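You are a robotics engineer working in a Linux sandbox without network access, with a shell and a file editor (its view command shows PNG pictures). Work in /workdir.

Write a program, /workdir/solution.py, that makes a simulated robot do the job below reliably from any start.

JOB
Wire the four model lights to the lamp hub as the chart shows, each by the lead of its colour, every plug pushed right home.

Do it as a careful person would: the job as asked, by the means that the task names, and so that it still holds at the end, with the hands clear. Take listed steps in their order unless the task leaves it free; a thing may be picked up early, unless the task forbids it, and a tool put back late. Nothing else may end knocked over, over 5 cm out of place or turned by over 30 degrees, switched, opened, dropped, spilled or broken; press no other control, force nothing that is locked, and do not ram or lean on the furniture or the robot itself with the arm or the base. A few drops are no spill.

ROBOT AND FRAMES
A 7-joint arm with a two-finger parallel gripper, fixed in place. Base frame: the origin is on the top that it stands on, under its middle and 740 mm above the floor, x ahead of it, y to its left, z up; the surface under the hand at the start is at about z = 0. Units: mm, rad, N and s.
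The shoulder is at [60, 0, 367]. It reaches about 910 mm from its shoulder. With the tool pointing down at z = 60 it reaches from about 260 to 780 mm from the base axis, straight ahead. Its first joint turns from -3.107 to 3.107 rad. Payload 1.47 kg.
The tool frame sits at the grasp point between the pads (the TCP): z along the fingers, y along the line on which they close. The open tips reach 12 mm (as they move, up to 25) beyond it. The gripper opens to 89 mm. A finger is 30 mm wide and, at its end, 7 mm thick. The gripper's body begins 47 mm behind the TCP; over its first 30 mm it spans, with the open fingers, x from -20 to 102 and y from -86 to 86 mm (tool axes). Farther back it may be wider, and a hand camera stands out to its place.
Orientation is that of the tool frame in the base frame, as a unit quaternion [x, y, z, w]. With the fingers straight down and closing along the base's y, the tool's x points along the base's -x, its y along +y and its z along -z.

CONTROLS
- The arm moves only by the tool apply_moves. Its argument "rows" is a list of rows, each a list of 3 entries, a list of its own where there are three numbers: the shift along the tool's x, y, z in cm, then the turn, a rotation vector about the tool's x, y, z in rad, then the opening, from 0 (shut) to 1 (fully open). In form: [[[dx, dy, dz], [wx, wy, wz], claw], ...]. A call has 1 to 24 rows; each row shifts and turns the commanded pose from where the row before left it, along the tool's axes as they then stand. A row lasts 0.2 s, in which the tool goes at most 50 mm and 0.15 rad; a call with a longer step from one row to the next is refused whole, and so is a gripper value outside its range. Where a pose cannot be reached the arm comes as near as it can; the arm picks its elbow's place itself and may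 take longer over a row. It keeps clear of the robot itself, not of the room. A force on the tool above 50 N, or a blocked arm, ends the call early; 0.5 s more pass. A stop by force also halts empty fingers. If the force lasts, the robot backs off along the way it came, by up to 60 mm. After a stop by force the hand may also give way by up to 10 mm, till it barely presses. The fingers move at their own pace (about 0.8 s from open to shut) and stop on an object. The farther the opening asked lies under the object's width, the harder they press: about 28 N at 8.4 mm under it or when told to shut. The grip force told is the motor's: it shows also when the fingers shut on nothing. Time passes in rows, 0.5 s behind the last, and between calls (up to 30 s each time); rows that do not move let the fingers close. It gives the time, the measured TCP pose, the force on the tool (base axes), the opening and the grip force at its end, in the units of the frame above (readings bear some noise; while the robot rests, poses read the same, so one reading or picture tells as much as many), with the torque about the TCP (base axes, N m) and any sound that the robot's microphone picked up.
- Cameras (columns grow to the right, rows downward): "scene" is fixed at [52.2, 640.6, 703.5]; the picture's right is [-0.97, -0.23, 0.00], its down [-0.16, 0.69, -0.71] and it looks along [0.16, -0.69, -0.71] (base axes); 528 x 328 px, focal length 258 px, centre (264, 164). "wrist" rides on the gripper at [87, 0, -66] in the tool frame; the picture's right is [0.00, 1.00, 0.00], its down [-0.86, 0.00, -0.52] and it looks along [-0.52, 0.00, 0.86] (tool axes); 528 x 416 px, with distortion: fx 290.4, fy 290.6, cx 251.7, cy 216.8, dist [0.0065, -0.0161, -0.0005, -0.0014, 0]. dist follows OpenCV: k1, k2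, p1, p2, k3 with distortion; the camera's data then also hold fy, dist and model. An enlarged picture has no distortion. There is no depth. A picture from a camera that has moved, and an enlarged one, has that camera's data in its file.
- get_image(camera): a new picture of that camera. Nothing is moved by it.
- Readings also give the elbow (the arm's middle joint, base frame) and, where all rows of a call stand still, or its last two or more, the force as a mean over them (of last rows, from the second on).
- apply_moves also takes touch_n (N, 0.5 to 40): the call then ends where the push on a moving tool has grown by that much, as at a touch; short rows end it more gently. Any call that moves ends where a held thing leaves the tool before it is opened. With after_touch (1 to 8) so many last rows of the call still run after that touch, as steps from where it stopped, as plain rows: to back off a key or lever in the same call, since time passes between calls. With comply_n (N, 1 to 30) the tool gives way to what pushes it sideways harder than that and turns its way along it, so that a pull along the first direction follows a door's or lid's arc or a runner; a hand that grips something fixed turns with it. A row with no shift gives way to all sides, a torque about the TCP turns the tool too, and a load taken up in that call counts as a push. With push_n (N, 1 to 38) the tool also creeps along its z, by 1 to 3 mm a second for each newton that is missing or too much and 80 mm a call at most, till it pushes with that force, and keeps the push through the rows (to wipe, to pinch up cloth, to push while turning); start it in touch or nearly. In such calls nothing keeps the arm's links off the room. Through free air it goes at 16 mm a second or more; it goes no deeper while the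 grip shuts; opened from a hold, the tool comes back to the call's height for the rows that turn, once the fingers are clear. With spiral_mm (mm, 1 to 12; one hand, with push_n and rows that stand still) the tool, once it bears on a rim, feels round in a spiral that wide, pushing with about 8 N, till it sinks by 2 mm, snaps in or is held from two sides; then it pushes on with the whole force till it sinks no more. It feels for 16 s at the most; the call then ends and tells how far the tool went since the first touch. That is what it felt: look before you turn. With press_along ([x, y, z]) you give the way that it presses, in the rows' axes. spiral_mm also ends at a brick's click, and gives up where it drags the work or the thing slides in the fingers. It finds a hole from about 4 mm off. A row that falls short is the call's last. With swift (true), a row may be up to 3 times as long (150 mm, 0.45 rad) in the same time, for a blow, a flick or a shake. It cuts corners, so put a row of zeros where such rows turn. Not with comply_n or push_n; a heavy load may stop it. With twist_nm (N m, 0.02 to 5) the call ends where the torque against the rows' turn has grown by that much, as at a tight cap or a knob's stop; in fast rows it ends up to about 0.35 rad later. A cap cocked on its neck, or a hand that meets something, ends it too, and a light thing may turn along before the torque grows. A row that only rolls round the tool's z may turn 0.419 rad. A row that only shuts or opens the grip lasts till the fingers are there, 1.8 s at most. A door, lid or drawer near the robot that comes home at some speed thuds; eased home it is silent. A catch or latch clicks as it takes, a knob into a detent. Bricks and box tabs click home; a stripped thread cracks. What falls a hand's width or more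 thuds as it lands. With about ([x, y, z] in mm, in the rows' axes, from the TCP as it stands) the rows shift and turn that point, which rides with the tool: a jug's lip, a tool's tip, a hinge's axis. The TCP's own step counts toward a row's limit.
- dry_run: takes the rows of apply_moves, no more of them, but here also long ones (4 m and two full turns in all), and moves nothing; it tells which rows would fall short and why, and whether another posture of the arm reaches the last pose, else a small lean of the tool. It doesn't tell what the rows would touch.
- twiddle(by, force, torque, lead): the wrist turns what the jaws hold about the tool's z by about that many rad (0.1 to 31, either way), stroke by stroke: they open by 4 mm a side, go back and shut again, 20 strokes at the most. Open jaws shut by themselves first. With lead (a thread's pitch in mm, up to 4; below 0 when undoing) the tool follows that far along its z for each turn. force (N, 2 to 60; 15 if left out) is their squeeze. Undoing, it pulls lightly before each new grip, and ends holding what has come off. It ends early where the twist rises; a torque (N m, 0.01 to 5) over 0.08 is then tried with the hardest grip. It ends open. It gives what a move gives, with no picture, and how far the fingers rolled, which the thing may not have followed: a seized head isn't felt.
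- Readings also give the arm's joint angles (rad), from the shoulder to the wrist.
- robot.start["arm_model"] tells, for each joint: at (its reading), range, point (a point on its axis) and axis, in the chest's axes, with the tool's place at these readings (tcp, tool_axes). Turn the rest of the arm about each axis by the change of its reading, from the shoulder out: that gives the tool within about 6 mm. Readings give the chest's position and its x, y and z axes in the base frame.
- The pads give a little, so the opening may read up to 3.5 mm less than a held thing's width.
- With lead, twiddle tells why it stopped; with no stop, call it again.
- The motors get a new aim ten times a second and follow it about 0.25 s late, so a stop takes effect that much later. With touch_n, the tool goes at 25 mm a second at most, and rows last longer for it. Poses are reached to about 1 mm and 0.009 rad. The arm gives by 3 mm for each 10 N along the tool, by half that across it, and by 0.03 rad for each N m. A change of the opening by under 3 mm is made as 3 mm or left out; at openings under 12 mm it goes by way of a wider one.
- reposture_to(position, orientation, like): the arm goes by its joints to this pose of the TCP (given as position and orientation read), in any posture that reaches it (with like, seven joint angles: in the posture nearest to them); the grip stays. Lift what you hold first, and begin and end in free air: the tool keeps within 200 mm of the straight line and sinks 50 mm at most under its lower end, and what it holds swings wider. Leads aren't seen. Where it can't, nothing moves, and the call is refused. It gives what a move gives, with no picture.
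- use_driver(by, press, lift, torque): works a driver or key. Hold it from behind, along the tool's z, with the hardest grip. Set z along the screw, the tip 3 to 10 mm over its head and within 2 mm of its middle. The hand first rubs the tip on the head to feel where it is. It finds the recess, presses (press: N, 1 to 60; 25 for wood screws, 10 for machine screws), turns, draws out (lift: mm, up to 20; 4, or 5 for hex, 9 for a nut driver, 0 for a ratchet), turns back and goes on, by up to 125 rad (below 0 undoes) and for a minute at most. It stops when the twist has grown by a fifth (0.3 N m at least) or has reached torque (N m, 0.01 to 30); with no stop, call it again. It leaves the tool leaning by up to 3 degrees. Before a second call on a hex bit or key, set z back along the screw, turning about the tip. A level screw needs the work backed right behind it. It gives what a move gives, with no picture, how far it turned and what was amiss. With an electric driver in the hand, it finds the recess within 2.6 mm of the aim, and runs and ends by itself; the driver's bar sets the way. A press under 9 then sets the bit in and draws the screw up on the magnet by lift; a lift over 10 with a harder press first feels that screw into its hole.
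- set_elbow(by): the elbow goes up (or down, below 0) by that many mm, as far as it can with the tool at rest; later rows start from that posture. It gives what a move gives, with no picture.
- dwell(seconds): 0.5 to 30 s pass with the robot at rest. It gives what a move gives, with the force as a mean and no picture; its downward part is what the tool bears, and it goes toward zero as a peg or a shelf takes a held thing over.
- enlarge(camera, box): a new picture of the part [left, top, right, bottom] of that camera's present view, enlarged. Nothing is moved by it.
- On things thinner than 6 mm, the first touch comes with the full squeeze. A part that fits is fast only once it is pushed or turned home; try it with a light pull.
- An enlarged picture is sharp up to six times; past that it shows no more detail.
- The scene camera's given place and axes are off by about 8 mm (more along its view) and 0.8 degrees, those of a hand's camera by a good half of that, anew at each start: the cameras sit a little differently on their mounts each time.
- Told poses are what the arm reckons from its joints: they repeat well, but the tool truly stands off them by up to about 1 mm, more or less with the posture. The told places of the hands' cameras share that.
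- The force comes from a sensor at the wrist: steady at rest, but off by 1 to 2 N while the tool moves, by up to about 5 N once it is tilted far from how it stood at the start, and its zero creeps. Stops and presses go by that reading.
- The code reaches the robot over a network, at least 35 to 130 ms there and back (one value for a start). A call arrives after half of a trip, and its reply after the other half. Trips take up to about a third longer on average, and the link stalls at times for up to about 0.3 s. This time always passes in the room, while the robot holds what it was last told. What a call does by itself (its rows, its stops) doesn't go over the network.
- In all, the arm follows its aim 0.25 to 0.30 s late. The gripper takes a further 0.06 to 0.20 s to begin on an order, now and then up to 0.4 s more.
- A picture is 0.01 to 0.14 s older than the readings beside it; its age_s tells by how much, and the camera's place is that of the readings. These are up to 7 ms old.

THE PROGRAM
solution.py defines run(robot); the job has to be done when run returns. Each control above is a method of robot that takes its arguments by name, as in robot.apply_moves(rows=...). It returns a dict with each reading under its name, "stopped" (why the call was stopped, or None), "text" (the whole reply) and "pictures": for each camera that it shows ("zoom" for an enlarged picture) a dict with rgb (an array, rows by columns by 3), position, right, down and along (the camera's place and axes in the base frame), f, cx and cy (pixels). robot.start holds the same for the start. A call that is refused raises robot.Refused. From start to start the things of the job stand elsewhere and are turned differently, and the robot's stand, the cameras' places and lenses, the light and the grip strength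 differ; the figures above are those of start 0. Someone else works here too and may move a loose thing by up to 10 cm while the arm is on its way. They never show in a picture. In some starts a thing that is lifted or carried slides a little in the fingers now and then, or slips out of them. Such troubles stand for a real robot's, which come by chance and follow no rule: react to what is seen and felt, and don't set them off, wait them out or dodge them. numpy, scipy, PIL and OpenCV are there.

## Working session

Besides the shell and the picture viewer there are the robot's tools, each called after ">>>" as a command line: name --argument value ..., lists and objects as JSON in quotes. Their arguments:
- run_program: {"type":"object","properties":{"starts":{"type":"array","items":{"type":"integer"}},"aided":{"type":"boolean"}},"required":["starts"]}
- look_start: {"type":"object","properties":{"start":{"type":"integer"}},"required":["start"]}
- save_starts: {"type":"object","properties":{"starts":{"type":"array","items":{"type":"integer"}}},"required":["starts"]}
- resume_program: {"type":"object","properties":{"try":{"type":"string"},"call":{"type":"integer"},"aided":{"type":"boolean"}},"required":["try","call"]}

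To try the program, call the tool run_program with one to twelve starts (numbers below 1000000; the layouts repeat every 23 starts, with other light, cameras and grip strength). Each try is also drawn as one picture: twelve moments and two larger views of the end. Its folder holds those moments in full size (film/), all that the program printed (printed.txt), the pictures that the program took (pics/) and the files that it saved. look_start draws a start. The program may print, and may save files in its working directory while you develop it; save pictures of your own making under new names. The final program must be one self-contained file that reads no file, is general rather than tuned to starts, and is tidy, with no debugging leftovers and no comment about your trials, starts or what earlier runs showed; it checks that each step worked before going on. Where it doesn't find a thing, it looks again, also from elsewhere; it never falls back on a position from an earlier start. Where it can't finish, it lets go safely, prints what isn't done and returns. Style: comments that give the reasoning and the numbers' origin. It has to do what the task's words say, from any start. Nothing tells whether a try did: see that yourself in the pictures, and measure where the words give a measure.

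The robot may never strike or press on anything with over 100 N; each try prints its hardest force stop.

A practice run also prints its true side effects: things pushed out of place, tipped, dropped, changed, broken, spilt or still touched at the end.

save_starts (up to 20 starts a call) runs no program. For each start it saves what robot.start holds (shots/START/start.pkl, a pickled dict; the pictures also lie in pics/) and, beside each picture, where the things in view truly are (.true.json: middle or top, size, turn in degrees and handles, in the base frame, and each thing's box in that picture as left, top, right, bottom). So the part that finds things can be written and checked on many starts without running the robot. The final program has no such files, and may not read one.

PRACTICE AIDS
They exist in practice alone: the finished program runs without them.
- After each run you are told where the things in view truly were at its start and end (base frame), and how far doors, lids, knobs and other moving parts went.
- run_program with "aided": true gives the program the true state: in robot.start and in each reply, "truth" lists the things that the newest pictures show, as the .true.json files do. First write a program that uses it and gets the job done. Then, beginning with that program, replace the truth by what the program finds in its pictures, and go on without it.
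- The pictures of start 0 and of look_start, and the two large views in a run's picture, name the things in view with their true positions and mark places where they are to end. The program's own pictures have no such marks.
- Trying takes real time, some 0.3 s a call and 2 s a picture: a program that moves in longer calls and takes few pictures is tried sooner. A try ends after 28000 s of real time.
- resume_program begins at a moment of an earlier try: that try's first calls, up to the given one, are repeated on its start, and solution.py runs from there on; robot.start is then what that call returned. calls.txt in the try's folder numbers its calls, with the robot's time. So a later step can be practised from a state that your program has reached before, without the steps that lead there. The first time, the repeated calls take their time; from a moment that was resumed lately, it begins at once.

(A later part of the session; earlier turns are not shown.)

```bash
cd /workdir; sed -n 331,700p src/i_job.py
```

```text
            if not in_the_way:
                return socket, hold, yaw
        raise Trouble("the plug's cord hangs over the socket")

    def insert(self, socket, hold, yaw):
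        """Push a held plug into the socket under it; gives whether it snapped."""
        arm = self.arm
        # The hole takes the round pin from 1.3 mm off, and the picture is least sure along its view.
        for along, across in ((0, 0), (1.6, 0), (-1.6, 0), (3.2, 0), (-3.2, 0), (0.8, 1.5), (0.8, -1.5),
                              (-0.8, 1.5), (-0.8, -1.5), (4.8, 0), (-4.8, 0)):
            aim = socket + (self.aim_error + along) * heading(yaw) + across * heading(yaw + np.pi / 2)
            hover = pose_with(hold[0], aim + (PIN_LENGTH + 2.5) * UP, yaw, -hold[1])
            arm.go(shifted(arm.pose, max(hover[2] - arm.tcp[2], 0) * UP), hover, step=8)
            arm.go(hover)
            entered, snapped = self.press(socket, PIN_LENGTH + 2.5, PUSH)
            if entered:
                self.aim_error += 0.6 * along
                return snapped
        raise Trouble("the pin did not find the hole")

    def see_home(self, hue, number, socket, hold, snapped):
        """Let go of a plug in a socket and look whether it is right home; if not, push it there.
        One that snapped and yet stands high has a cord caught under it, and is pulled out again."""
        arm = self.arm
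        yaw, lean = arm.pose[3:]
        away = shifted(arm.pose, -45 * arm.axes[:, 2])
        for attempt in range(5):
            arm.grip(STRADDLE)
            with contextlib.suppress(Trouble):      # near full stretch the arm lags; the picture is good all the same
                arm.move(away, step=15)
            picture = arm.look(socket + 15 * UP, 28)
            # The near half of the rim shows in the same picture, which takes the arm's error out of the gap.
            middle, clear = fit_rim(picture, socket, number < 4, yaw + np.arange(-100, 101, 4) * DEG, 2)
            socket = middle if clear > 0.6 else socket
            plug, share = max((fit_plug(picture, hue, np.r_[socket + gap * UP, yaw, 0], (0.03, 2, 10, 0.1, 0.01))
                               for gap in (0, 4.5)), key=lambda fit: fit[1])
            gap = plug[2] - socket[2]
            log("seated", (plug[:3] - socket).round(1), round(share, 2), snapped)
            if share < 0.5 and not snapped:
                raise Trouble("the plug does not stand in the socket")
            if gap < 1.2 or snapped and (gap < 1.5 or share < 0.55):
                return
            if attempt in (2, 3) and not snapped:
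                # Flat on the ledge round the boot, the tips can push harder than a grip holds.
                ledge = pose_with(TIP_MIDDLE, plug[:3] + (BODY_LENGTH + 3) * UP, yaw, 0)
                arm.go(shifted(ledge, 20 * (UP + heading(yaw))), ledge, step=10, touch_n=4)
                arm.grip(2 * BOOT_RADII[0] + 0.5)
                _, snapped = self.press(socket, min(gap, PIN_LENGTH - 5) + 3, LEDGE_PUSH)
                continue
            # A plug that was held aslant jams; let go of, it stands straight, and can be gripped anew.
            arm.go(pose_with(hold[0], plug[:3] + (TOE_CLEAR - toe_height(hold)) * UP, yaw, lean), step=10, touch_n=5)
            arm.grip(0)
            if attempt == 4 or snapped and attempt:
                break
            snapped |= self.press(socket, gap, PUSH)[1]
        arm.move(shifted(arm.pose, 30 * UP), step=3)
        raise Trouble("the plug would not go home")


class Wiring:
    """Keeps track of the eight ends, and finds a plug for each."""

    def __init__(self, arm, bench, hues, lights):
        self.arm, self.bench, self.hues, self.lights = arm, bench, hues, lights
        self.hand = Hand(arm, bench, hues)
        self.standing = bench.standing
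        self.home = set()      # the sockets in which a plug was seen to be right home
        self.goals = collections.defaultdict(list)      # for each socket, the poses to which its plug has been moved
        # One lead is finished before the next is begun, so that the loose one lies on top of the others;
        # the inner lights go first, so that no finished lead lies over a light's empty socket.
        leads = np.argsort(np.linalg.norm(bench.sockets[lights] - bench.hub, axis=1))
        self.ends = [(lead, number) for lead in leads for number in (lead, lights[lead])]

    def views(self, ahead):
        """Pictures of the table from high up: from the middle, and as long as more are asked for, from the sides."""
        arm, bench = self.arm, self.bench
        arm.grip(FULL_OPENING)
        for across, shift, turn in ((0, 0, 0), (0, -90, 0), (150, 0, -60), (-150, 0, 60), (0, -90, 180)):
            try:
                arm.fly(high_view(arm, bench.spot(across, ahead + shift, SOCKET_Z),
                                  bearing(bench.front) + turn * DEG, CAMERA_TILT))
            except Trouble:
                continue
            yield arm.look()

    def loose_plugs(self, picture, lead):
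        """The lying plugs of a lead, each confirmed in an enlarged picture."""
        bench, hue, found = self.bench, self.hues[lead], []
        wanted = sum(n not in self.standing for n in (lead, self.lights[lead]))
        for guess in spot_plugs(picture, hue, self.hues, bench.spot(0, 100, PLUG_HALF), 450):
            middle = middle_of(guess)
            seated = any(np.linalg.norm(np.cross(unit(middle - picture.eye), bench.sockets[n] + 15 * UP - picture.eye)) < 16
                         for n in self.standing)
            if seated or bench.ahead(middle) < -CHART_BEHIND or len(found) == wanted:
                continue
            close = self.arm.look(middle, 55)
            raised = picture.on_plane(picture.project(middle), middle + SOCKET_Z * UP)
            if bench.on_base(raised):      # it has been dragged on to the hub or a light
                guess = shifted(guess, raised - middle)
            plug, share = fit_plug(close, hue, guess, (3, 15, 15, 1, 0.1))
            if share > 0.5:
                crowding = np.array([self.crowding(close, plug, lead, back) for back in GRIPS])
                room = np.array([bench.hand_clearance(from_above(plug, 0, back)[None])[0] for back in GRIPS])
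                costs = list(GRIPS.values()) + 20 * crowding + risk_cost(shortfall(room, 8))
                grips = [back for cost, back in sorted(zip(costs, GRIPS)) if cost < UNSAFE]
                found.append(Loose(plug, self.crowding(close, plug, lead, 24) < 0.02, grips))
                log("loose", plug[:3].round(), np.degrees(plug[3:]).round(), round(share, 2), found[-1].free, costs.round(1))
        return found

    def crowding(self, picture, plug, lead, back):
        """The share of the fingers' place, that far behind a plug's front, on which other things of a lead lie."""
        place = plane_grid(along_plug(plug, -back) - 3 * UP, 16, 21, 1, heading(plug[3]), heading(plug[3] + np.pi / 2))
        colours = picture.sample(picture.project(place))
        layers = [lead_layer(colours, hue) > 0.15 for hue in self.hues]
        layers[lead][7:-7] = False      # the plug itself, seen from aslant
        return np.any(layers, 0).mean()

    def covered(self, picture, lead):
        """The points of the table, in front of the row, on which a lead lies."""
        grid = plane_grid(self.bench.spot(0, TABLE_AHEAD / 2, 3), 420, TABLE_AHEAD / 2, 2, self.bench.right, self.bench.front)
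        return grid[picture.sample(picture.project(grid), lead_layer(picture.rgb, self.hues[lead])) > 0.08]

    def litter(self, picture, plug, lead):
        """The points where something lies, except for the end that is about to be moved."""
        points = [self.covered(picture, n) for n in range(len(self.hues))]
        points[lead] = points[lead][np.linalg.norm(points[lead] - along_plug(plug, -45), axis=1) > 60]
        return np.vstack([self.bench.sockets, *points])

    def fetch(self, lead, number, attempt):
        """Get a plug of the lead into the hand; gives the errand and the hold.
        Every other attempt moves the plug first, each time by another grip."""
        chain, bench, hand, hue = self.arm.chain, self.bench, self.hand, self.hues[lead]
        tether = [bench.sockets[n] for n in (lead, self.lights[lead]) if n in self.standing]
        for moves in range(4):
            for picture in self.views(110):
                found = self.loose_plugs(picture, lead)
                if found:
                    break
            else:
                raise Trouble("no loose plug of the lead is in view")
            # The end near the row goes first: left for later, the cord would push it against the hub.
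            found.sort(key=lambda loose: bench.ahead(loose.plug) + 100 * (not loose.free) + 1000 * (not loose.grips))
            if attempt // 2 % 2:
                found.reverse()
            errands = [Errand(bench.sockets[number], (tether or [loose.plug[:3]])[0], bool(tether)) for loose in found[::-1]]
            plans = [(*plan_taking(chain, bench, hand.flat(loose.plug), errand), loose.plug, errand)
                     for loose, errand in zip(found[:moves + 1], errands) if loose.free or moves > 1]
            cost, posture, lean, plug, errand = min(plans, key=lambda plan: plan[0], default=(UNSAFE,) * 5)
            log("plan", np.array([p[0] for p in plans]).round(1), round(lean / DEG) if cost < UNSAFE else None)
            if cost < 6 + 2 * moves and (moves or attempt % 2 == 0):
                return errand, hand.take(hue, hand.flat(plug), posture, lean)
            plug, _, grips = found[0]
            if grips:
                back, litter = grips[attempt // 2 % len(grips)], self.litter(picture, plug, lead)
                posture, flip, goal = plan_moving(chain, bench, plug, back, litter, errands[0], self.goals[number])
                self.goals[number].append(goal)
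                hand.move_plug(hue, plug, back, posture, flip, goal)
            else:
                hand.drag(plug)
        raise Trouble("the plug does not stay where the hand can lean over it")

    def clear_socket(self, number):
        """If cords lie over a socket, brush them off an edge, which then holds them."""
        bench, socket = self.bench, self.bench.sockets[number]
        for picture in itertools.islice(self.views(40), 1):
            close = self.arm.look(socket, 45)
            log("port", cords_on(close, socket, 12, self.hues).round(2)) if cords_on(close, socket, 12, self.hues).max() > 0 else None
            if cords_on(close, socket, 12, self.hues).max() > 0.04:
                near = cords_on(close, socket + 15 * bench.front, 30, self.hues) > 0.005
                loose = [lead for lead in np.flatnonzero(near) if not {lead, self.lights[lead]} <= self.standing]
                if number < 4 and not loose:      # behind the row a loose plug would be out of reach
                    self.hand.brush(socket, 75, -40, 0)
                else:
                    # The cords are stiff enough to push their plugs, which must not go over the table's edge.
                    # Leaning to the front keeps the hand's body away from the lights' models.
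                    foremost = max((bench.ahead(self.covered(picture, lead)).max(initial=0) for lead in loose), default=0)
                    self.hand.brush(socket, -11, np.clip(TABLE_AHEAD - foremost, 22, 74), -20 * DEG)

    def plug_in(self, lead, number, attempt):
        hand, hue = self.hand, self.hues[lead]
        self.clear_socket(number)
        socket, hold, yaw = hand.bring(hue, number, *self.fetch(lead, number, attempt))
        snapped = hand.insert(socket, hold, yaw)
        self.standing.add(number)
        hand.see_home(hue, number, socket, hold, snapped)
        self.home.add(number)
        hand.withdraw()

    def check(self):
        """Forget the sockets in which no view shows a plug of the right colour."""
        unseen = set(self.standing)
        for _ in self.views(20):
            for lead, number in self.ends:
                if number in unseen:
                    body = self.bench.sockets[number] + plane_grid(15 * UP, 3, 8, 1, self.bench.right, UP)
                    picture = self.arm.look(body, 30)
                    seen = np.mean(lead_layer(picture.sample(picture.project(body)), self.hues[lead]) > 0.15)
                    log("check", number, round(seen, 2))
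                    if seen > 0.35:      # a side face takes on the tint of the wood
                        unseen.discard(number)
            if not unseen:
                return
        self.standing -= unseen
        self.home -= unseen

    def wire(self):
        """Gives the ends that are not done.  One that fails four times waits till the others are out of its way."""
        for first in (0, 4, 8):
            for (lead, number), attempt in itertools.product(self.ends, range(first, first + 4)):
                if number not in self.standing:
                    checkpoint(self, lead, number)
                    try:
                        self.plug_in(lead, number, attempt)
                    except (Trouble, self.arm.robot.Refused) as trouble:
                        log("TROUBLE", lead, number, trouble)
                        self.arm.look()
                        self.hand.give_up()
                        if number in self.standing:
                            self.check()
            self.check()
            if len(self.standing) == len(self.ends):
                break
        return [end for end in self.ends if end[1] not in self.home]


def run(robot):
    arm = Arm(robot)
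    for hub, front in find_row(arm):
        try:
            bench, hues, lights = survey(arm, hub, front)
        except Trouble as trouble:
            print(f"Looking again: {trouble}.")
            continue
        save(arm, bench, hues, lights)
        for lead, number in Wiring(arm, bench, hues, lights).wire():
            print(f"Not done: the lead of port {lead + 1} is not home in {'the hub' if number == lead else 'its light'}.")
        return
    print("Not done: nothing is wired, as the hub, the lights and the chart were not all made out.")
```

```bash
cd /workdir; cat src/d_sockets.py src/e_chart.py src/f_plugs.py
```

```text
# --------------------------------------------------------------------------
# The sockets, and the camera's mounting
# --------------------------------------------------------------------------

def socket_score(flat, step, on_hub):
    """How much each place of a flattened picture looks like the middle of a socket:
    a pale ring on the black hub, or a dark disc on a light's wood."""
    span = np.arange(-round(13 / step), round(13 / step) + 1) * step
    radius = np.hypot(*np.meshgrid(span, span))
    pattern = (radius < SOCKET_RADIUS) & (radius > 3.2) if on_hub else radius > SOCKET_RADIUS
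    pattern = cv2.GaussianBlur(pattern.astype(np.float32), (0, 0), 1 / step)
    red = flat[..., 0] - cv2.GaussianBlur(flat[..., 0], (0, 0), 10 / step)     # the glossy hub mirrors lamps
    red = cv2.copyMakeBorder(red, *[len(span) // 2] * 4, cv2.BORDER_REPLICATE)
    return cv2.matchTemplate(red, pattern, cv2.TM_CCOEFF_NORMED)


def whole_view(picture, height, step):
    """A picture taken straight down, flattened on a level plane: grid and colours."""
    reach = (picture.eye[2] - height) * np.array(picture.rgb.shape[1::-1]) / 2 / picture.f
    middle = picture.on_plane(np.array(picture.rgb.shape[1::-1]) / 2, height * UP)
    right = heading(bearing(picture.axes[:, 0]))
    grid = plane_grid(middle, *reach, step, right, np.cross(right, UP))
    return grid, picture.flatten(grid, step)


def find_ports(picture):
    """Four rings in a row, one pitch apart; None if there are none."""
    step = 1.5
    grid, flat = whole_view(picture, SOCKET_Z, step)
    score = socket_score(flat, step, True) * (hue_saturation_value(flat)[1] < 0.4)
    near = cv2.dilate(score, np.ones((3, 3), np.uint8))
    best, ports = 0.7, None
    for ends in itertools.combinations(peaks(score, 0.6, 6), 2):
        if abs(np.linalg.norm(np.subtract(*ends)) * step - 3 * PORT_PITCH) < 8:
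            cells = tuple(np.round(np.linspace(*ends, 4)).astype(int).T)
            if near[cells].min() > best:
                best, ports = near[cells].min(), grid[cells]
    return ports


def find_lights(picture, front):
    """Sockets that lie in wood and have a white label in front."""
    step = 1.5
    grid, flat = whole_view(picture, SOCKET_Z, step)
    hue, saturation, value = hue_saturation_value(flat)
    wood = (hue > 20) & (hue < 50) & (saturation > 0.25)
    score = socket_score(flat, step, False) * (ring_mean(wood, 13 / step, 18 / step) > 0.6)
    sockets = []
    for cell in peaks(score, 0.85, 10):
        label = plane_grid(grid[cell] + LABEL_AHEAD * front, 28, 8, 2, np.cross(UP, front), front)
        _, paleness, brightness = hue_saturation_value(picture.sample(picture.project(label)))
        white = (paleness < 0.25) & (brightness > 0.7 * np.median(value[wood]))
        if (white.mean(0) > 0.3).mean() > 0.75:
            sockets.append(grid[cell])
    return sockets


def fit_rim(picture, middle, on_hub, angles, reach):
    """Fit a circle to a socket's rim, sought within `reach` mm at these angles round a rough middle.
    Gives the middle, and the share of the rim that fits; a cord or a shadow may spoil part of it."""
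    spokes, radii = heading(angles), SOCKET_RADIUS + np.arange(-reach, reach, 0.1)
    red = picture.sample(picture.project(middle + spokes[:, None] * radii[:, None]))[..., 0]
    slope = np.gradient(cv2.GaussianBlur(red, (0, 0), 2, sigmaY=0.01), axis=1) * (-1 if on_hub else 1)
    weight = np.clip(slope - 0.6 * slope.max(1, keepdims=True), 0, None) + 1e-9
    rim = weight @ radii / weight.sum(1)
    fit = least_squares(lambda x: rim - x[2] - spokes[:, :2] @ x[:2], [0, 0, SOCKET_RADIUS],
                        loss="cauchy", f_scale=0.2)
    return middle + [*fit.x[:2], 0], np.mean(np.abs(fit.fun) < 0.5)


def socket_pixel(picture, socket, on_hub, reach):
    """Where a picture shows a socket's middle, sought within `reach` mm; None if it is hidden."""
    if not picture.inside(picture.project(socket), 14 * picture.scale(socket)):
        return None
    step = 0.5
    grid = plane_grid(socket, reach + 13, reach + 13, step)
    score = socket_score(picture.flatten(grid, step), step, on_hub)
    score[np.linalg.norm(grid - socket, axis=-1) > reach] = 0
    if score.max() < 0.55:
        return None
    middle = grid[np.unravel_index(score.argmax(), score.shape)]
    middle, share = fit_rim(picture, middle, on_hub, np.arange(72) * 5 * DEG, 2.5)
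    return picture.project(middle) if share >= 0.6 else None


def calibrate(pictures, sockets, mount):
    """Fit the camera's mounting and the sockets' places (hub first) to all the views."""
    for reach in (17, 17, 5):      # under half the pitch, so that no port is taken for its neighbour
        sightings = [(picture, n, socket_pixel(picture, socket, n < 4, reach))
                     for picture in pictures for n, socket in enumerate(sockets)]
        sightings = [s for s in sightings if s[2] is not None]

        def unpack(x):
            for picture in pictures:
                picture.remount(x[:6])
            return np.column_stack([x[7:].reshape(-1, 2), np.full(len(sockets), x[6])])

        def misses(x):
            places = unpack(x)
            seen = [(picture.project(places[n]) - pixel) / picture.scale(places[n])
                    for picture, n, pixel in sightings]
            return np.concatenate([*seen, x[:3] / 50, x[3:6] * 10, (places - sockets).ravel() / 200])

        fit = least_squares(misses, np.r_[mount, sockets[0, 2], sockets[:, :2].ravel()],
                            loss="soft_l1", f_scale=0.4, x_scale="jac")
        mount, sockets = fit.x[:6], unpack(fit.x)
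    counts = np.bincount([n for _, n, _ in sightings], minlength=len(sockets))
    if counts.min() < 1 or counts[:4].min() < 3 or np.median(np.abs(fit.fun[:2 * len(sightings)])) > 0.8:
        raise Trouble("the views of the sockets do not agree")
    return mount, sockets


# --------------------------------------------------------------------------
# The chart: each row has a port's number, a bar in the lead's colour and a
# light's name.  Rows and ports are both numbered in reading order.
# --------------------------------------------------------------------------

def label_print(picture, socket, front):
    """The name on a light's label, cut to its letters."""
    flat = picture.flatten(plane_grid(socket + LABEL_AHEAD * front, 36.5, 8, 0.25, np.cross(UP, front), front), 0.25)
    _, saturation, value = hue_saturation_value(flat)
    ink = (value < 0.5 * np.percentile(value, 80)) & (saturation < 0.4)
    if ink.sum() < 200:
        raise Trouble("a label cannot be read")
    (top, left), (bottom, right) = np.percentile(np.argwhere(ink), [0.2, 99.8], axis=0).astype(int)
    return flat[max(top - 3, 0):bottom + 4, max(left - 3, 0):right + 4].mean(-1)


def likeness(word, field):
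    """The best correlation of a word with a field of the chart, at any size that fits."""
    best = 0.0
    for width in np.geomspace(0.3, 1, 60) * field.shape[1]:
        for stretch in (0.8, 0.9, 1.0, 1.1, 1.25):
            height = round(width * stretch * word.shape[0] / word.shape[1])
            if 8 <= height <= field.shape[0]:
                small = cv2.resize(word, (round(width), height), interpolation=cv2.INTER_AREA)
                best = max(best, cv2.matchTemplate(field, small, cv2.TM_CCOEFF_NORMED).max())
    return best


def read_chart(picture, hub, front, names):
    """For each port: the hue of its lead and the number of its light among `names`."""
    upward = np.cos(CHART_LEAN) * UP - np.sin(CHART_LEAN) * front
    middle = at_height(hub - CHART_BEHIND * front, 0) + 140 * upward
    flat = picture.flatten(plane_grid(middle, 400, 190, 1, np.cross(UP, front), -upward), 1)
    hue, saturation, value = hue_saturation_value(flat)
    coloured = (saturation > 0.25) & (value > 50)
    _, parts, boxes, _ = cv2.connectedComponentsWithStats(coloured.astype(np.uint8))
    long = [n for n, (_, _, w, h, _) in enumerate(boxes) if 100 < w < 240 and h < w / 4]
    bars = max(([m for m in long if abs(boxes[m, 0] - boxes[n, 0]) < 25] for n in long),
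               key=len, default=[])      # the bars stand one under another
    if len(bars) != len(names):
        raise Trouble(f"the chart shows {len(bars)} bars for {len(names)} lights")
    hues, scores = [], []
    for n in sorted(bars, key=lambda n: boxes[n, 1]):
        hues.append(np.degrees(np.angle(np.exp(1j * DEG * hue[parts == n]).mean())))
        x, y, w, h, _ = boxes[n]
        field = flat[max(y + h // 2 - w // 5, 0):y + h // 2 + w // 6, x + w:x + w + round(1.15 * w)].mean(-1)
        scores.append([likeness(name, field) for name in names])
    rows, lights = linear_sum_assignment(scores, maximize=True)
    if np.array(scores)[rows, lights].min() < 0.6:
        raise Trouble("the chart's names do not match the labels")
    return hues, lights


# --------------------------------------------------------------------------
# Plugs.  A plug's pose is given like the hand's, with z along the pin: its
# lean is 90 degrees when it lies and 0 when it stands in a socket.
# --------------------------------------------------------------------------

LYING = 90 * DEG


def along_plug(plug, distance):
    """The point on a plug's axis that far ahead of the body's front."""
    return plug[..., :3] + distance * tool_axes(plug)[..., 2]


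def middle_of(plug):
    return along_plug(plug, -BODY_LENGTH / 2)


def plug_at(middle, yaw, lean):
    return pose_with([0, 0, -BODY_LENGTH / 2], middle, yaw, lean)


def plug_parts():
    """Points whose convex hulls are the rounded body and the boot, in the plug's axes."""
    ways = np.array([unit(w) for w in itertools.product((-2, -1, 0, 1, 2), repeat=3) if any(w)])
    inner = np.array([PLUG_HALF, PLUG_HALF, BODY_LENGTH / 2]) - EDGE_RADIUS
    body = [signs * inner + EDGE_RADIUS * way - [0, 0, BODY_LENGTH / 2]
            for signs in np.array(list(itertools.product((-1, 1), repeat=3)))
            for way in ways if (way * signs >= 0).all()]
    circle = heading(np.arange(16) * np.pi / 8)
    boot = [radius * circle - (BODY_LENGTH + back) * UP for radius, back in zip(BOOT_RADII, (0, BOOT_LENGTH))]
    return np.array(body), np.vstack(boot)


PLUG_PARTS = plug_parts()


def lead_layer(rgb, lead_hue):
    """How strongly each pixel has a lead's colour: about 0.5 on a plug, 0 on anything grey.
    Wood, half saturated, is only 13 degrees of hue from yellow; a plug's shaded faces
    drift as far, but they are deeply saturated."""
    hue, saturation, value = hue_saturation_value(rgb)
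    off = np.abs((hue - lead_hue + 180) % 360 - 180)
    allowed = np.interp(saturation, [0.6, 0.8], [12, 24])
    return (np.clip((allowed - off) / 6, 0, 1) * saturation * value / (value + 60)).astype(np.float32)


def cords_on(picture, socket, reach, hues):
    """For each lead, the share of a square round a socket that it covers in a picture."""
    colours = picture.sample(picture.project(plane_grid(socket + CORD_RADIUS * UP, reach, reach, 1)))
    return np.array([np.mean(lead_layer(colours, hue) > 0.2) for hue in hues])


def plug_patterns(yaw, step):
    """Weights that ask for colour on a lying plug's boot and on one flank of its body (a cord cannot
    cover both), and for none on a narrow margin; what lies farther off does not count."""
    offsets = plane_grid(np.zeros(3), 28, 28, step)
    behind, left = -offsets @ heading(yaw) - BODY_LENGTH / 2, offsets @ heading(yaw + np.pi / 2)
    beyond = np.abs(left) - np.where(behind < 0, PLUG_HALF, np.interp(behind, [0, BOOT_LENGTH], BOOT_RADII))
    alongside = (behind > -BODY_LENGTH) & (behind < BOOT_LENGTH)
    boot, margin = alongside & (behind >= 0) & (beyond < -0.5), alongside & (np.abs(beyond - 3) < 2)
    front = (beyond < 0) & (np.abs(behind + BODY_LENGTH + 4) < 3)
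    flanks = [alongside & (behind < 0) & (beyond < 0) & (side * left > 2.5) for side in (1, -1)]
    return [sum(weight * part / part.sum() for weight, part in ((0.8, flank), (0.2, boot), (-0.7, margin), (-0.3, front))
                ).astype(np.float32) for flank in flanks]


def spot_plugs(picture, lead_hue, hues, middle, reach):
    """Rough poses of the lying plugs of one colour within `reach` of a place, the clearest first."""
    step, half = 1.25, 30
    grid = plane_grid(at_height(middle, middle[2] + 3), reach, reach, step)
    own, *others = (np.clip(picture.flatten(grid, step, lead_layer(picture.rgb, hue)) / 0.3, 0, 1)
                    for hue in sorted(hues, key=lambda hue: hue != lead_hue))
    layer = np.minimum(own + 0.45 * np.max(others, 0), 1)      # under another lead there may be either
    layer, grid = np.pad(layer, half), np.pad(grid, ((half, half), (half, half), (0, 0)), "edge")
    patterns = {yaw: plug_patterns(yaw, step) for yaw in np.arange(0, 360, 10) * DEG}
    found = []
    for row, col in peaks(np.pad(cv2.GaussianBlur(own, (0, 0), 4 / step), half), 0.45, 6)[:40]:
        patch = layer[row - half:row + half + 1, col - half:col + half + 1]
        if patch.shape != (2 * half + 1, 2 * half + 1):
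            continue
        scores = {yaw: np.minimum(*(cv2.matchTemplate(patch, p, cv2.TM_CCORR) for p in pair))
                  for yaw, pair in patterns.items()}
        yaw = max(scores, key=lambda yaw: scores[yaw].max())
        cell = np.add((row, col), np.unravel_index(scores[yaw].argmax(), scores[yaw].shape)) - len(scores[yaw]) // 2
        found.append((scores[yaw].max(), plug_at(at_height(grid[tuple(cell)], middle[2]), yaw, LYING)))
    plugs = []
    for score, plug in sorted(found, key=lambda f: -f[0]):
        if score > 0.45 and all(np.linalg.norm(middle_of(plug) - middle_of(p)) > 11 for p in plugs):
            plugs.append(plug)
    return plugs


def outline(picture, plug):
    """Points of a plug (in its own axes) that lie on its outline in a picture, with the outline's normals."""
    axes = tool_axes(plug)
    spacing = picture.scale(plug[:3])      # one point to a millimetre
    pixels = [picture.project(plug[:3] + part @ axes.T).astype(np.float32) for part in PLUG_PARTS]
    hulls = [cv2.convexHull(p, returnPoints=False).ravel() for p in pixels]
    points, normals = [], []
    for n, (part, hull) in enumerate(zip(PLUG_PARTS, hulls)):
        corners = pixels[n][hull]
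        sides = np.roll(corners, -1, 0) - corners
        lengths = np.linalg.norm(sides, axis=1)
        way = np.r_[0, np.cumsum(lengths)]
        for distance in np.arange(0, way[-1], spacing):
            k = np.searchsorted(way, distance, "right") - 1
            share = (distance - way[k]) / lengths[k]
            point = (1 - share) * part[hull[k]] + share * part[hull[(k + 1) % len(hull)]]
            place = tuple(map(float, corners[k] + share * sides[k]))
            free = cv2.pointPolygonTest(pixels[1 - n][hulls[1 - n]], place, True) < -spacing
            if free and point[2] > 1 - BODY_LENGTH - BOOT_LENGTH:
                points.append(point)
                normals.append(sides[k, ::-1] * [1, -1] / lengths[k])
    return np.array(points), np.array(normals)


def fit_plug(picture, lead_hue, guess, spread, reaches=(4, 2.5, 1.5, 1)):
    """Fit a plug's outline to the edges of its colour.  `spread` tells how far the guess may be
    off, along its own axes and in yaw and lean.  Gives the pose and the share of the outline seen."""
    layer, spread, change = lead_layer(picture.rgb, lead_hue), np.array(spread, float), np.zeros(5)

    def pose(change):
        return guess + np.r_[tool_axes(guess) @ change[:3], change[3:]]

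    def pixels(change):
        plug = pose(change)
        return picture.project(plug[:3] + points @ tool_axes(plug).T)

    def misses(change):
        return ((pixels(change) - edge) * normals).sum(1) * seen / scale

    scale = picture.scale(guess[:3])
    for reach in reaches:
        points, normals = outline(picture, pose(change))
        near, offsets = pixels(change), np.arange(-reach, reach + 0.01, 0.05) * scale
        profile = picture.sample(near[:, None] + normals[:, None] * offsets[:, None], layer)
        fall = -np.gradient(cv2.GaussianBlur(profile, (0, 0), 3, sigmaY=0.01), axis=1)
        weight = np.clip(fall - 0.6 * fall.max(1, keepdims=True), 0, None) ** 2 + 1e-12
        seen = (np.ptp(profile, axis=1) > 0.1) & (fall.max(1) > 0.002) & picture.inside(near, reach * scale)
        edge = near + normals * (weight @ offsets / weight.sum(1))[:, None]
        # The misses of neighbouring points are not independent: the guess weighs as for 0.5 mm noise.
        change = least_squares(lambda c: np.r_[soft(misses(c), reach / 5), 0.5 * c / spread], change,
                               x_scale=[1, 1, 1, 0.05, 0.05]).x
    return pose(change), np.mean(seen & (np.abs(misses(change)) < 0.6))


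def soft(misses, scale):
    """Misses shrunk so that far ones, from a crossing cord or a finger, hardly count."""
    return np.sign(misses) * scale * np.sqrt(np.log1p((misses / scale) ** 2))
```

```bash
cd /workdir; cat src/g_bench.py src/h_plan.py
```

```text
# --------------------------------------------------------------------------
# Room for the hand
# --------------------------------------------------------------------------

def hand_balls(opening):
    """Balls (x, y, z, radius) that cover the nearly shut hand, in the tool's axes."""
    pad = opening / 2
    balls = ((11, pad + 4, 21, 4.5), (-11, pad + 4, 21, 4.5),               # fingertips
             (9, pad + 6.5, 2, 6.5), (-9, pad + 6.5, 2, 6.5),               # fingers
             (0, pad + 14, -24, 15), (0, 48, -42, 18),                      # knuckles
             (0, 24, -72, 30), (0, 16, -112, 37), (-38, 0, -98, 20),        # body
             (90, 0, -80, 19), (60, 0, -102, 14),                           # camera
             (0, 0, -160, 47), (0, 0, -205, 47), (0, 0, -250, 48))          # wrist
    return np.array([(x, side * y, z, r) for x, y, z, r in balls for side in ((1, -1) if y else (1,))], float)


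STRADDLE = 24.0      # the opening for going over a plug
HAND, SHUT_HAND = hand_balls(STRADDLE), hand_balls(0)
FINGERS = 8          # so many of the balls are the fingers'
FOREARM_RADIUS = 55.0


class Bench:
    """The fixed things: sockets (the hub's first), and boxes round all that the hand must miss."""

    def __init__(self, sockets, front):
        self.sockets, self.front = sockets, front
        self.hub = sockets[:4].mean(0)
        self.right = np.cross(UP, front)
        self.table = self.hub[2] - SOCKET_Z
        self.standing = set()      # the sockets with a plug in them
        # A box is its middle, its half sizes and its axes.
        self.plugs = [self.box(socket, 8, -8, 8, SOCKET_Z + BODY_LENGTH + BOOT_LENGTH) for socket in sockets]
        self.bases = [self.box(self.hub, 85, -29, 45, SOCKET_Z),
                      *(self.box(socket, 40, -83, 43, SOCKET_Z) for socket in sockets[4:])]
        models = [self.box(socket, 24, -80, -40, 170) for socket in sockets[4:]]
        slope = np.cos(CHART_LEAN) * UP - np.sin(CHART_LEAN) * front
        face = np.cross(self.right, slope)
        chart = (self.spot(0, -CHART_BEHIND) + 140 * slope - 100 * face, (300, 145, 100),
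                 np.column_stack([self.right, slope, face]))
        plate, column = ((17, 42, 84), (128, 173, 16), np.eye(3)), ((60, 0, 260), (65, 65, 160), np.eye(3))
        self.boxes = [*self.bases, *models, chart, plate, column]      # the last two are the robot's

    def box(self, place, half_width, back, ahead, height):
        middle = at_height(place + (back + ahead) / 2 * self.front, self.table + height / 2)
        return middle, (half_width, (ahead - back) / 2, height / 2), np.column_stack([self.right, self.front, UP])

    def on_base(self, point):
        """Whether a point is over the hub or a light's base."""
        return any((np.abs((point - middle) @ axes) < half)[:2].all() for middle, half, axes in self.bases)

    def spot(self, across, ahead, height=0.0):
        level = self.hub + np.multiply.outer(across, self.right) + np.multiply.outer(ahead, self.front)
        return level + (height - SOCKET_Z) * UP

    def across(self, point):
        return (point[..., :3] - self.hub) @ self.right

    def ahead(self, point):
        return (point[..., :3] - self.hub) @ self.front

    def clearance(self, centres, radii):
        """The least gap between any of these balls and any box, for each set of balls."""
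        gap = np.full(centres.shape[:-1], np.inf)
        for middle, half, axes in self.boxes + [self.plugs[n] for n in self.standing]:
            beyond = np.maximum(np.abs((centres - middle) @ axes) - half, 0)
            gap = np.minimum(gap, np.einsum("...i,...i", beyond, beyond))
        return (np.sqrt(gap) - radii).min(-1)

    def hand_clearance(self, poses, balls=HAND):
        centres = poses[:, None, :3] + balls[:, :3] @ tool_axes(poses).transpose(0, 2, 1)
        return self.clearance(centres[:, FINGERS:], balls[FINGERS:, 3]).clip(
            None, 3 * self.clearance(centres[:, :FINGERS], balls[:FINGERS, 3]))      # these are meant to come close


def shortfall(value, wanted):
    return np.maximum(1 - value / wanted, 0) ** 2


def rehearse(chain, bench, q, start, waypoints, balls=HAND):
    """Follow a batch of paths as the controller would.  Gives the last postures and a risk:
    0 with room to spare everywhere, 1 at a touch or a joint's end, more beyond."""
    risk, miss = np.zeros((2, len(q)))
    for pose in in_steps(start, waypoints, 30, 0.18):
        before, missed, length = q, miss, 0.02 + np.linalg.norm((pose - start) / [LEVER, LEVER, LEVER, 1, 1], axis=-1)
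        for _ in range(4):
            change, miss = chain.toward(q, pose)
            q = q + change
        _, _, points, axes = chain.forward(q)
        forearm = points[:, 5, None] - axes[:, 4, None] * np.array([0, 100, 200])[:, None]
        gap = np.minimum(bench.hand_clearance(np.broadcast_to(pose, (len(q), 5)), balls),
                         bench.clearance(forearm, FOREARM_RADIUS))
        gap = np.minimum(gap, forearm[..., 2].min(1) - FOREARM_RADIUS - bench.table)
        # Near a singular posture the joints whirl, and the tool lags for a step; out of reach, the miss lasts.
        whirl = np.abs(q - before).max(1) / length
        risk = np.max([risk, shortfall(gap, 14), shortfall(chain.margin(q), 0.25), np.minimum(miss, missed + 2) / 4,
                       (np.maximum(whirl - 2.5, 0) / 4) ** 2], 0)
        start = pose
    return q, np.maximum(risk, miss / 4)


# --------------------------------------------------------------------------
# Routes.  The ways take one pose or a batch of them.
# --------------------------------------------------------------------------

# The socket that a plug is meant for, where its lead's other end is, and whether that end is plugged in.
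Errand = collections.namedtuple("Errand", "socket other tied")

# The hand's leans over a lying plug, with their costs.  More lean puts more of the pads on the
# plug; at 67 degrees the hand's body meets the table, and under 45 the camera meets it at the socket.
LEANS = {60 * DEG: 0.0, 52 * DEG: 0.8, 45 * DEG: 2.0}
TIP_MIDDLE = np.array([0.0, 0, 25])      # the end of the nearly shut fingers, in the tool's axes
HEEL = np.array([-15.0, 0, 25])          # its corner that is lowest over a lying plug
TOE = np.array([15.0, 0, 25])            # its corner that is lowest at the socket
TOE_CLEAR = 4.0                          # above the socket, when the plug is home
CARRY = 95.0                             # of a plug's front above the sockets: clear of seated plugs
ARC = 280.0                              # from its tether, a plug lifts all of a 440 mm cord, with slack to spare
UNSAFE = 100.0                           # the cost of a route that touches something or is out of reach


def from_above(plug, flip=0.0, back=BODY_LENGTH / 2):
    """The upright hand across a plug, that far behind its front; `flip` is 0 or a half turn.
    The tips end 2 mm below the plug's middle, which keeps them above any cord that lies beside it."""
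    place = middle_of(plug) + (BODY_LENGTH / 2 - back) * heading(plug[..., 3])
    return pose_with(TIP_MIDDLE - [0, 0, 2], place, plug[..., 3] + flip, 0)


def beside(bench, plug, flip=0.0):
    """The upright hand over a plug and off to its open side, from where its height and tilt show."""
    left = heading(plug[3] + np.pi / 2)
    return shifted(from_above(plug, flip), 130 * UP + np.copysign(100, (bench.spot(0, 150) - plug[:3]) @ left) * left)


def leaning_over(plug, lean, clear=1.0):
    """The hand leaning back over a lying plug, with its heel that far above the table."""
    back = TOE_CLEAR + (TOE - HEEL)[0] * np.cos(lean)
    return pose_with(HEEL, along_plug(plug, -back) + (clear - PLUG_HALF) * UP, plug[..., 3], lean)


def high_over(pose):
    """The upright hand at the safe height; no nearer to the base than where the robot can change its posture."""
    return np.array([*pose[:2] * max(430 / np.linalg.norm(pose[:2]), 1), HIGH, pose[3], 0])


def hold_of(hand, plug):
    """How a plug sits in the hand: its front in the tool's axes, and its lean less the hand's."""
    return tool_axes(hand).T @ (plug[:3] - hand[:3]), plug[4] - hand[4]


def toe_height(hold):
    """How far the fingers stay above the socket when a plug so held is home."""
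    point, lean = hold
    return (TOE - point) @ tool_axes([0, 0, 0, 0, -lean])[2]


def well_held(hold):
    """Whether a plug so held lies between the pads, and goes in far enough to stand before they meet the socket."""
    return -2.5 < toe_height(hold) < BODY_LENGTH / 2 and 10 * DEG < hold[1] < 55 * DEG


def way_to_move(bench, grasp, down):
    """From one place to another on the table; coming down forward lays the cord straight behind."""
    lift = (60 if bench.ahead(grasp) > 60 else 140) * UP      # the second clears the seated plugs' cords
    return [shifted(grasp, lift), shifted(down, lift - 30 * heading(down[..., 3])), shifted(down, 20 * UP)]


def way_to_socket(bench, hand, hold, errand, yaw):
    """From leaning over a plug to holding it upright in a socket.  A first end stays low, so that the
    other is only dragged.  A second end goes in an arc, which lifts the cord off the seated plugs, and
    dips behind the hub: the slack then falls to the back, clear of the sockets and the loose leads."""
    def aloft(place):
        rise = ARC ** 2 - np.sum((place - other)[:2] ** 2) if tied else 0
        return at_height(place, socket[2] + np.sqrt(max(rise, CARRY ** 2)))

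    (point, lean), (socket, other, tied) = hold, errand
    start = hand[:3] + tool_axes(hand) @ point
    over = socket + CARRY * UP
    if tied:
        # The hand keeps between the inner lights' models while it is behind the row.  It faces the front
        # there, so that the cord keeps to one side of it; changing sides would take the cord under the plug.
        behind = bench.spot(np.clip(bench.across(socket + other - bench.hub) / 2, -60, 60), -60, 140)
        before = bench.spot(np.clip(bench.across(socket), -110, 110), 20, over[2] + 10)
        square = yaw + wrapped(bearing(bench.front) - yaw)
        middle = [(aloft(behind), square, 0), (behind, square, 0), (before, square, -lean)]
    else:
        middle = [(aloft((start + socket) / 2 + 30 * bench.front), yaw, 0), (over + 60 * bench.front, yaw, -lean)]
    stations = [(aloft(start), hand[3], 10 * DEG), *middle, (over, yaw, -lean), (socket, yaw, -lean)]
    return [shifted(hand, 40 * UP), *(pose_with(point, *station) for station in stations)]


def risk_cost(risk):
    return 3 * risk + 5 * risk ** 2 + UNSAFE * (risk > 1)


def turns(starts, ends):
    """All ways of turning from each start to each end, short of 250 degrees: which start, which end, how far."""
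    short = wrapped(ends - np.reshape(starts, (-1, 1)))
    turn = np.stack([short, short - 2 * np.pi * np.sign(short)], -1)
    rows, cols, _ = np.nonzero(np.abs(turn) < 250 * DEG)
    return rows, cols, turn[np.abs(turn) < 250 * DEG]


def plan_stroke(chain, bench, corner, start, length, lean):
    """A posture and a level stroke that take a corner of the shut fingers from `start` that far to the front."""
    plans = [(UNSAFE, None, None)]
    for turn in np.array([0, 30, -30, 60, -60]) * DEG:
        first = pose_with(corner, start, bearing(bench.front) + turn, lean)
        stroke = [shifted(first, 70 * UP), first, shifted(first, length * bench.front)]
        postures = chain.postures(high_over(first))
        if len(postures):
            _, risk = rehearse(chain, bench, postures, high_over(first), stroke, SHUT_HAND)
            costs = risk_cost(risk) + 0.3 * np.abs(postures[:, 2])
            plans.append((costs.min() + turn ** 2, postures[costs.argmin()], stroke))
    return min(plans, key=lambda plan: plan[0])[1:]


def pushing_risk(chain, q):
    """To push, the arm must aim some 15 mm beyond where it is, which it cannot at full stretch."""
    return 1.3 * shortfall(chain.reserve(q), 30)


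def open_yaws(bench, socket):
    """The hand's yaws at a socket in which no neighbouring plug stands between it and the camera."""
    yaws = bearing(bench.front) + np.arange(-140, 141, 10) * DEG
    for offset in bench.sockets[list(bench.standing)] - socket:
        if np.linalg.norm(offset) < 1.5 * PORT_PITCH:
            yaws = yaws[np.abs(wrapped(yaws - bearing(offset))) > 35 * DEG]
    return yaws


def widest_yaws(chain, bench, q, hand, hold, socket):
    """The yaws, farthest to either side, to which the hand can turn over a socket and then go down; the nearer first."""
    yaws = hand[3] + wrapped(bearing(bench.front) - hand[3]) + open_yaws(bench, socket) - bearing(bench.front)
    way = [pose_with(hold[0], socket + height * UP, yaws, -hold[1]) for height in (CARRY, 0)]
    q, risk = rehearse(chain, bench, np.tile(q, (len(yaws), 1)), hand, way)
    turns = yaws[np.maximum(risk, pushing_risk(chain, q)) < 0.45] - hand[3]
    return [hand[3] + turn for turn in sorted((turns.min(initial=0), turns.max(initial=0)), key=abs) if abs(turn) > 15 * DEG]


def plan_insertion(chain, bench, q, hand, hold, errand):
    """The ways on to a socket from some postures at one pose, the best first: cost, which posture, last yaw."""
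    point, lean = hold
    yaws = open_yaws(bench, errand.socket)
    room = bench.hand_clearance(pose_with(point, errand.socket, yaws, -lean))
    rows, _, turn = turns(np.full(len(q), hand[3]), yaws[room > min(6, room.max() - 4)])
    yaw = hand[3] + turn
    q, risk = rehearse(chain, bench, q[rows], hand, way_to_socket(bench, hand, hold, errand, yaw))
    # Turning twists the lead, which may throw its loose end about.
    cost = risk_cost(np.maximum(risk, pushing_risk(chain, q))) + 0.3 * turn ** 2
    # The cord falls on the side away from the camera.  A first end's should fall toward the rest of its lead,
    # in front, or it comes back across the socket; a second end's should fall to the back.
    off_front = np.abs(wrapped(yaw - bearing(bench.front)))
    cost += 0.6 * off_front ** 2 if errand.tied else np.interp(off_front, [40 * DEG, 130 * DEG], [3, 0])
    order = np.argsort(cost)
    return cost[order], rows[order], yaw[order]


def plan_taking(chain, bench, plug, errand):
    """The best way to take a lying plug for a socket: cost, the posture high over it, and the lean."""
    best, top = (UNSAFE, None, None), high_over(beside(bench, plug))
    postures = chain.postures(top)
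    for lean, extra in LEANS.items():
        if len(postures) and extra < best[0]:
            grasp = leaning_over(plug, lean)
            q, risk = rehearse(chain, bench, postures, top, [beside(bench, plug), shifted(grasp, 40 * UP), grasp])
            if risk.min() <= 1:
                cost, rows, _ = plan_insertion(chain, bench, q, grasp, hold_of(grasp, plug), errand)
                cost += extra + (risk_cost(risk) + 0.3 * np.abs(postures[:, 2]))[rows]
                if cost.min() < best[0]:
                    best = (cost.min(), postures[rows[cost.argmin()]], lean)
    return best


def open_places(bench, litter, plug, errand, earlier):
    """Poses in front of the row in which a plug could be set down, with their costs: a few for each yaw.
    `litter` holds the points of the table where something lies, `earlier` the poses that did not help."""
    across, ahead, yaw = (a.ravel() for a in np.meshgrid(
        np.arange(-260, 261, 20), np.arange(85, 206, 15), bearing(bench.front) + np.arange(18) * 20 * DEG))
    places = np.column_stack([bench.spot(across, ahead, PLUG_HALF), yaw, np.full(len(yaw), LYING)])
    tree = cKDTree(litter[:, :2])
    gap = np.min([tree.query(along_plug(places, d)[:, :2])[0] for d in (5, -15, -35)], 0)
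    cost = 6 * shortfall(gap, 36) + np.linalg.norm(places[:, :3] - plug[:3], axis=1) / 300
    cost += 4 * shortfall(bench.hand_clearance(leaning_over(places, 52 * DEG)), 25)
    if errand.tied:      # the cord springs back unless it runs straight on into the plug, about 190 mm out
        away = places[:, :3] - errand.other
        cost += 2 * wrapped(bearing(away) - yaw) ** 2 + ((np.linalg.norm(away, axis=1) - 190) / 40) ** 2
    else:      # the lead's loop, 200 mm behind the plug, should stay on the table
        cost += np.maximum(bench.ahead(along_plug(places, -200)) - TABLE_AHEAD, 0) / 20
    for pose in earlier:
        cost += 1.5 * (np.abs(wrapped(yaw - pose[3])) < 10 * DEG) + 1.5 * (np.linalg.norm((places - pose)[:, :2], axis=1) < 60)
    chosen = []
    for value in np.unique(yaw):
        left = np.flatnonzero(yaw == value)
        for _ in range(4):
            chosen.append(left[cost[left].argmin()])
            left = left[np.linalg.norm(places[left, :2] - places[chosen[-1], :2], axis=1) > 55]
    return places[chosen], cost[chosen]


def plan_moving(chain, bench, plug, back, litter, errand, earlier):
    """For a plug that lies badly: the posture high over it, the hand's flip, and a better pose for it."""
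    places, costs = open_places(bench, litter, plug, errand, earlier)
    moves = []
    for flip in (0, np.pi):
        grasp, view = from_above(plug, flip, back), beside(bench, plug, flip)
        postures = chain.postures(high_over(view))
        if len(postures):
            low, risk = rehearse(chain, bench, postures, high_over(view), [view, shifted(grasp, 70 * UP), grasp])
            rows, cols, turn = turns(np.full(len(postures), plug[3]), places[:, 3])
            goals = np.column_stack([places[cols, :3], plug[3] + turn, places[cols, 4]])
            _, more = rehearse(chain, bench, low[rows], grasp, way_to_move(bench, grasp, from_above(goals, flip, back)))
            cost = (costs[cols] + 0.25 * turn ** 2 + risk_cost(np.maximum(risk[rows], more))
                    + 0.3 * np.abs(postures[rows, 2]))
            moves += zip(cost, cols, postures[rows], [flip] * len(rows), goals)
    best, tried = (UNSAFE, None), set()
    for cost, place, posture, flip, goal in sorted(moves, key=lambda move: move[0]):
        if place not in tried and cost < best[0] - 1:
            tried.add(place)
            # Even a pose from which the plug cannot be taken yet is worth having, out in the open.
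            cost += min(plan_taking(chain, bench, goal, errand)[0], 15)
            if cost < best[0]:
                best = (cost, (posture, flip, goal))
    if best[1] is None:
        raise Trouble("no safe way to move a plug was found")
    log("moving", round(best[0], 2), len(tried), best[1][1], best[1][2][:2].round(), np.degrees([plug[3], best[1][2][3]]).round())
    return best[1]
```

```bash
cd /workdir; ls runs | tail -30; ls dev; cat dev/mkres.py dev/x12.py dev/x10.py dev/lg.sh dev/pic_at.py; sh dev/lg.sh 047_start58 "loose\|plan" 300 | sed -n 1,200p | grep -n "press\|seated\|==" 
```

```text
042_start49
042_start50
042_start51
042_start66
042_start68
042_start69
042_start70
043_start51
044_start52
044_start53
044_start54
044_start55
044_start71
044_start74
044_start92
044_start93
045_start52
046_start52
047_start56
047_start57
047_start58
047_start59
047_start60
047_start61
047_start62
047_start63
047_start64
047_start65
047_start67
047_start72
base.py
dbg.py
draw.py
e1.py
e2.py
e3.py
e4.py
ends.py
first.py
fits.py
gaps.py
give.py
k0.py
lg.sh
mkres.py
mkv.sh
old_spot.py
over.py
own.py
own2.py
pic_at.py
show.py
src_v1
src_v2
src_v3
src_v4
src_v5
t1.py
t10.py
t11.py
t12.py
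t13.py
t14.py
t15.py
t16.py
t2.py
t20.py
t21.py
t3.py
t30.py
t31.py
t32.py
t33.py
t34.py
t4.py
t5.py
t6.py
t7.py
t8.py
t9.py
tri.py
util.py
x1.py
x10.py
x11.py
x12.py
x2.py
x3.py
x4.py
x5.py
x6.py
x7.py
x8.py
x9.py
# usage: mkres.py run_dir script [state.pkl] -> solution.py that can be resumed
import sys,pickle,base64,glob,re,numpy as np
d,script=sys.argv[1:3]
n=int(re.search(r'start(\d+)',d).group(1))
sys.path.insert(0,'dev'); from util import loadpic
st=pickle.load(open('shots/0/start.pkl','rb'))
import os
if os.path.exists(d+'/start.pkl'): st=pickle.load(open(d+'/start.pkl','rb'))
else: st=pickle.load(open(f'shots/{n}/start.pkl','rb'))
st={k:v for k,v in st.items() if k not in('pictures','text')}
state=pickle.load(open(sys.argv[3] if len(sys.argv)>3 else d+'/cal.pkl','rb'))
blob=base64.b64encode(pickle.dumps((st,state))).decode()
code=''.join(open(f).read() for f in sorted(glob.glob('src/*.py')))+open('dev/dbg.py').read()
code+=f'''
import base64
_ST,STATE=pickle.loads(base64.b64decode("{blob}"))
def resumed(robot,opening=FULL_OPENING):
    r=_Counted(robot); d=r.dwell(seconds=.5); r.start={{**_ST,**d,'pictures':r.get_image(camera='wrist')['pictures']}}; arm=Arm(r); arm.mount,arm.gains=STATE[:2]; arm.opening=opening; arm.rest()
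    return arm
'''+open(script).read()
open('solution.py','w').write(code)
def run(robot):
    arm=resumed(robot,0.0)
    bench=Bench(STATE[2],STATE[3]); bench.standing|=STATE[6]
    w=Wiring(arm,bench,STATE[4],STATE[5]); w.hand.way_back=[arm.pose]
    er=Errand(bench.sockets[5],bench.sockets[3],True)
    mv=arm.move
    def move(*a,**k):
        r=mv(*a,**k); print(arm.joints,(arm.tcp-a[-1][:3]).round(1),arm.reply['time']); return r
    arm.move=move
    print(w.hand.bring(STATE[4][3],5,er,(np.array([-.9,-.3,38.5]),29.7*DEG)))
def run(robot):
    arm=resumed(robot,STATE[8])
    bench=Bench(STATE[2],STATE[3]); bench.standing|=STATE[6]
    w=Wiring(arm,bench,STATE[4],STATE[5]); w.home|=STATE[6]; w.hand.aim_error=STATE[7]
    print(w.wire())
# lg.sh run [pattern-to-drop]
for d in runs/$1*; do echo "#### $d"; grep -v "check\|${2:-zzzz}" $d/log.txt | sed -E 's/\.0\b//g; s/([0-9])\. /\1 /g; s/([0-9])\.\]/\1]/g; s/  */ /g; s/\[ /[/g' | awk '{ if ($2=="press") { printf "%s press n=%d", $1, NF-2; for(i=(NF>6?NF-3:3);i<=NF;i++) printf " %s",$i; print "" } else print }' | cut -c1-130 | head -${3:-120}; done
# pic_at.py run call call ... : the pictures taken at these logged calls (or the latest before)
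from util import *
d='runs/'+sys.argv[1]
calls=[l.split() for l in open(d+'/calls.txt')]
pc=[int(c[0]) for c in calls if c[3] in('get_image','enlarge')]
fs=sorted([f for f in glob.glob(d+'/pics/*.png') if not os.path.basename(f).startswith('000')],key=lambda p:int(os.path.basename(p).split('_')[0]))
# the log counts dry runs too
pl=open(d+'/calls.txt').read().count('dry_run')
ims=[]
for a in sys.argv[2:]:
    lo,hi=(list(map(int,a.split('-')))*2)[:2]
    ks=[k for k,c in enumerate(pc) if lo<=c<=hi] or [max(k for k,c in enumerate(pc) if c<=lo)]
    for k in ks:
        p=loadpic(fs[k-len(pc)]); i=bgr(p['rgb'].astype(float)*min(170./float(np.percentile(p['rgb'],70)),1.6)); i=cv2.resize(i,(396,312),interpolation=cv2.INTER_AREA)
        cv2.putText(i,str(pc[k]),(3,15),0,.6,(255,0,255),2); ims.append(i)
mont(ims,4,'v/a.png'); print(len(pc),len(fs),pl)
3:[44] == 0 0
16:[139] press n=10 4.4:12/1 2.6:11/0 0.7:12/1S 0.7:16/3
17:[143] seated [0.2 -0.1 0.9] 1 True
18:[146] == 0 6
31:[233] press n=4 10:0/0 10:7/2 9.9:12/2 9.9:18/2
32:[240] press n=4 9.3:0/0 9.1:7/2 9.1:13/2 9.1:19/3
33:[247] press n=4 10.1:0/0 9.4:6/1 9.4:10/2 9.3:15/2
34:[254] press n=4 9.4:2/1 9.4:7/1 9.4:13/2 9.4:18/1
35:[271] press n=14 3.6:25/0 3.2:28/1 2.8:21/2 2.6:28/1
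36:[275] seated [0 0 4] 1 False
37:[283] press n=6 3.8:15/2 2.2:16/1 0.8:17/1S 0.7:23/2
38:[287] seated [0.3 0.1 0.5] 1 True
39:[290] == 3 3
48:[339] press n=10 3.8:17/2 3.1:18/1 0.8:17/0S -0.3:19/0
49:[343] seated [-0 -0 1.1] 1 True
50:[346] == 3 5
60:[398] press n=13 3.2:15/0 3:18/1 -0.1:16/1S -0.9:18/2
61:[402] seated [-0.3 0 0.6] 0.95 True
62:[405] == 2 2
71:[456] press n=12 3.8:19/1 2.9:22/1 2.5:25/1S 2.6:26/1
72:[460] seated [-0 -0.1 0 ] 0.92 True
73:[463] == 2 7
82:[510] press n=8 4.4:12/2 2:11/1S 1.1:15/1 0.9:23/1
83:[514] seated [0.1 -0 0.5] 0.8 True
84:[517] == 1 1
95:[573] press n=10 3.3:13/2 1.9:13/0 0.8:13/0S 0.4:17/1
96:[577] seated [-0 0 0.8] 0.99 True
97:[580] == 1 4
106:[637] press n=18 4:21/2 3.5:22/1 1.2:20/2S 1.2:25/4
107:[641] seated [-0.1 -0.1 1.5] 1 True
108:[659] press n=16 0:24/7 -0.5:20/6 -0.5:27/10 -0.9:18/13
109:[663] seated [-0 -0 -0.1] 1 True
```

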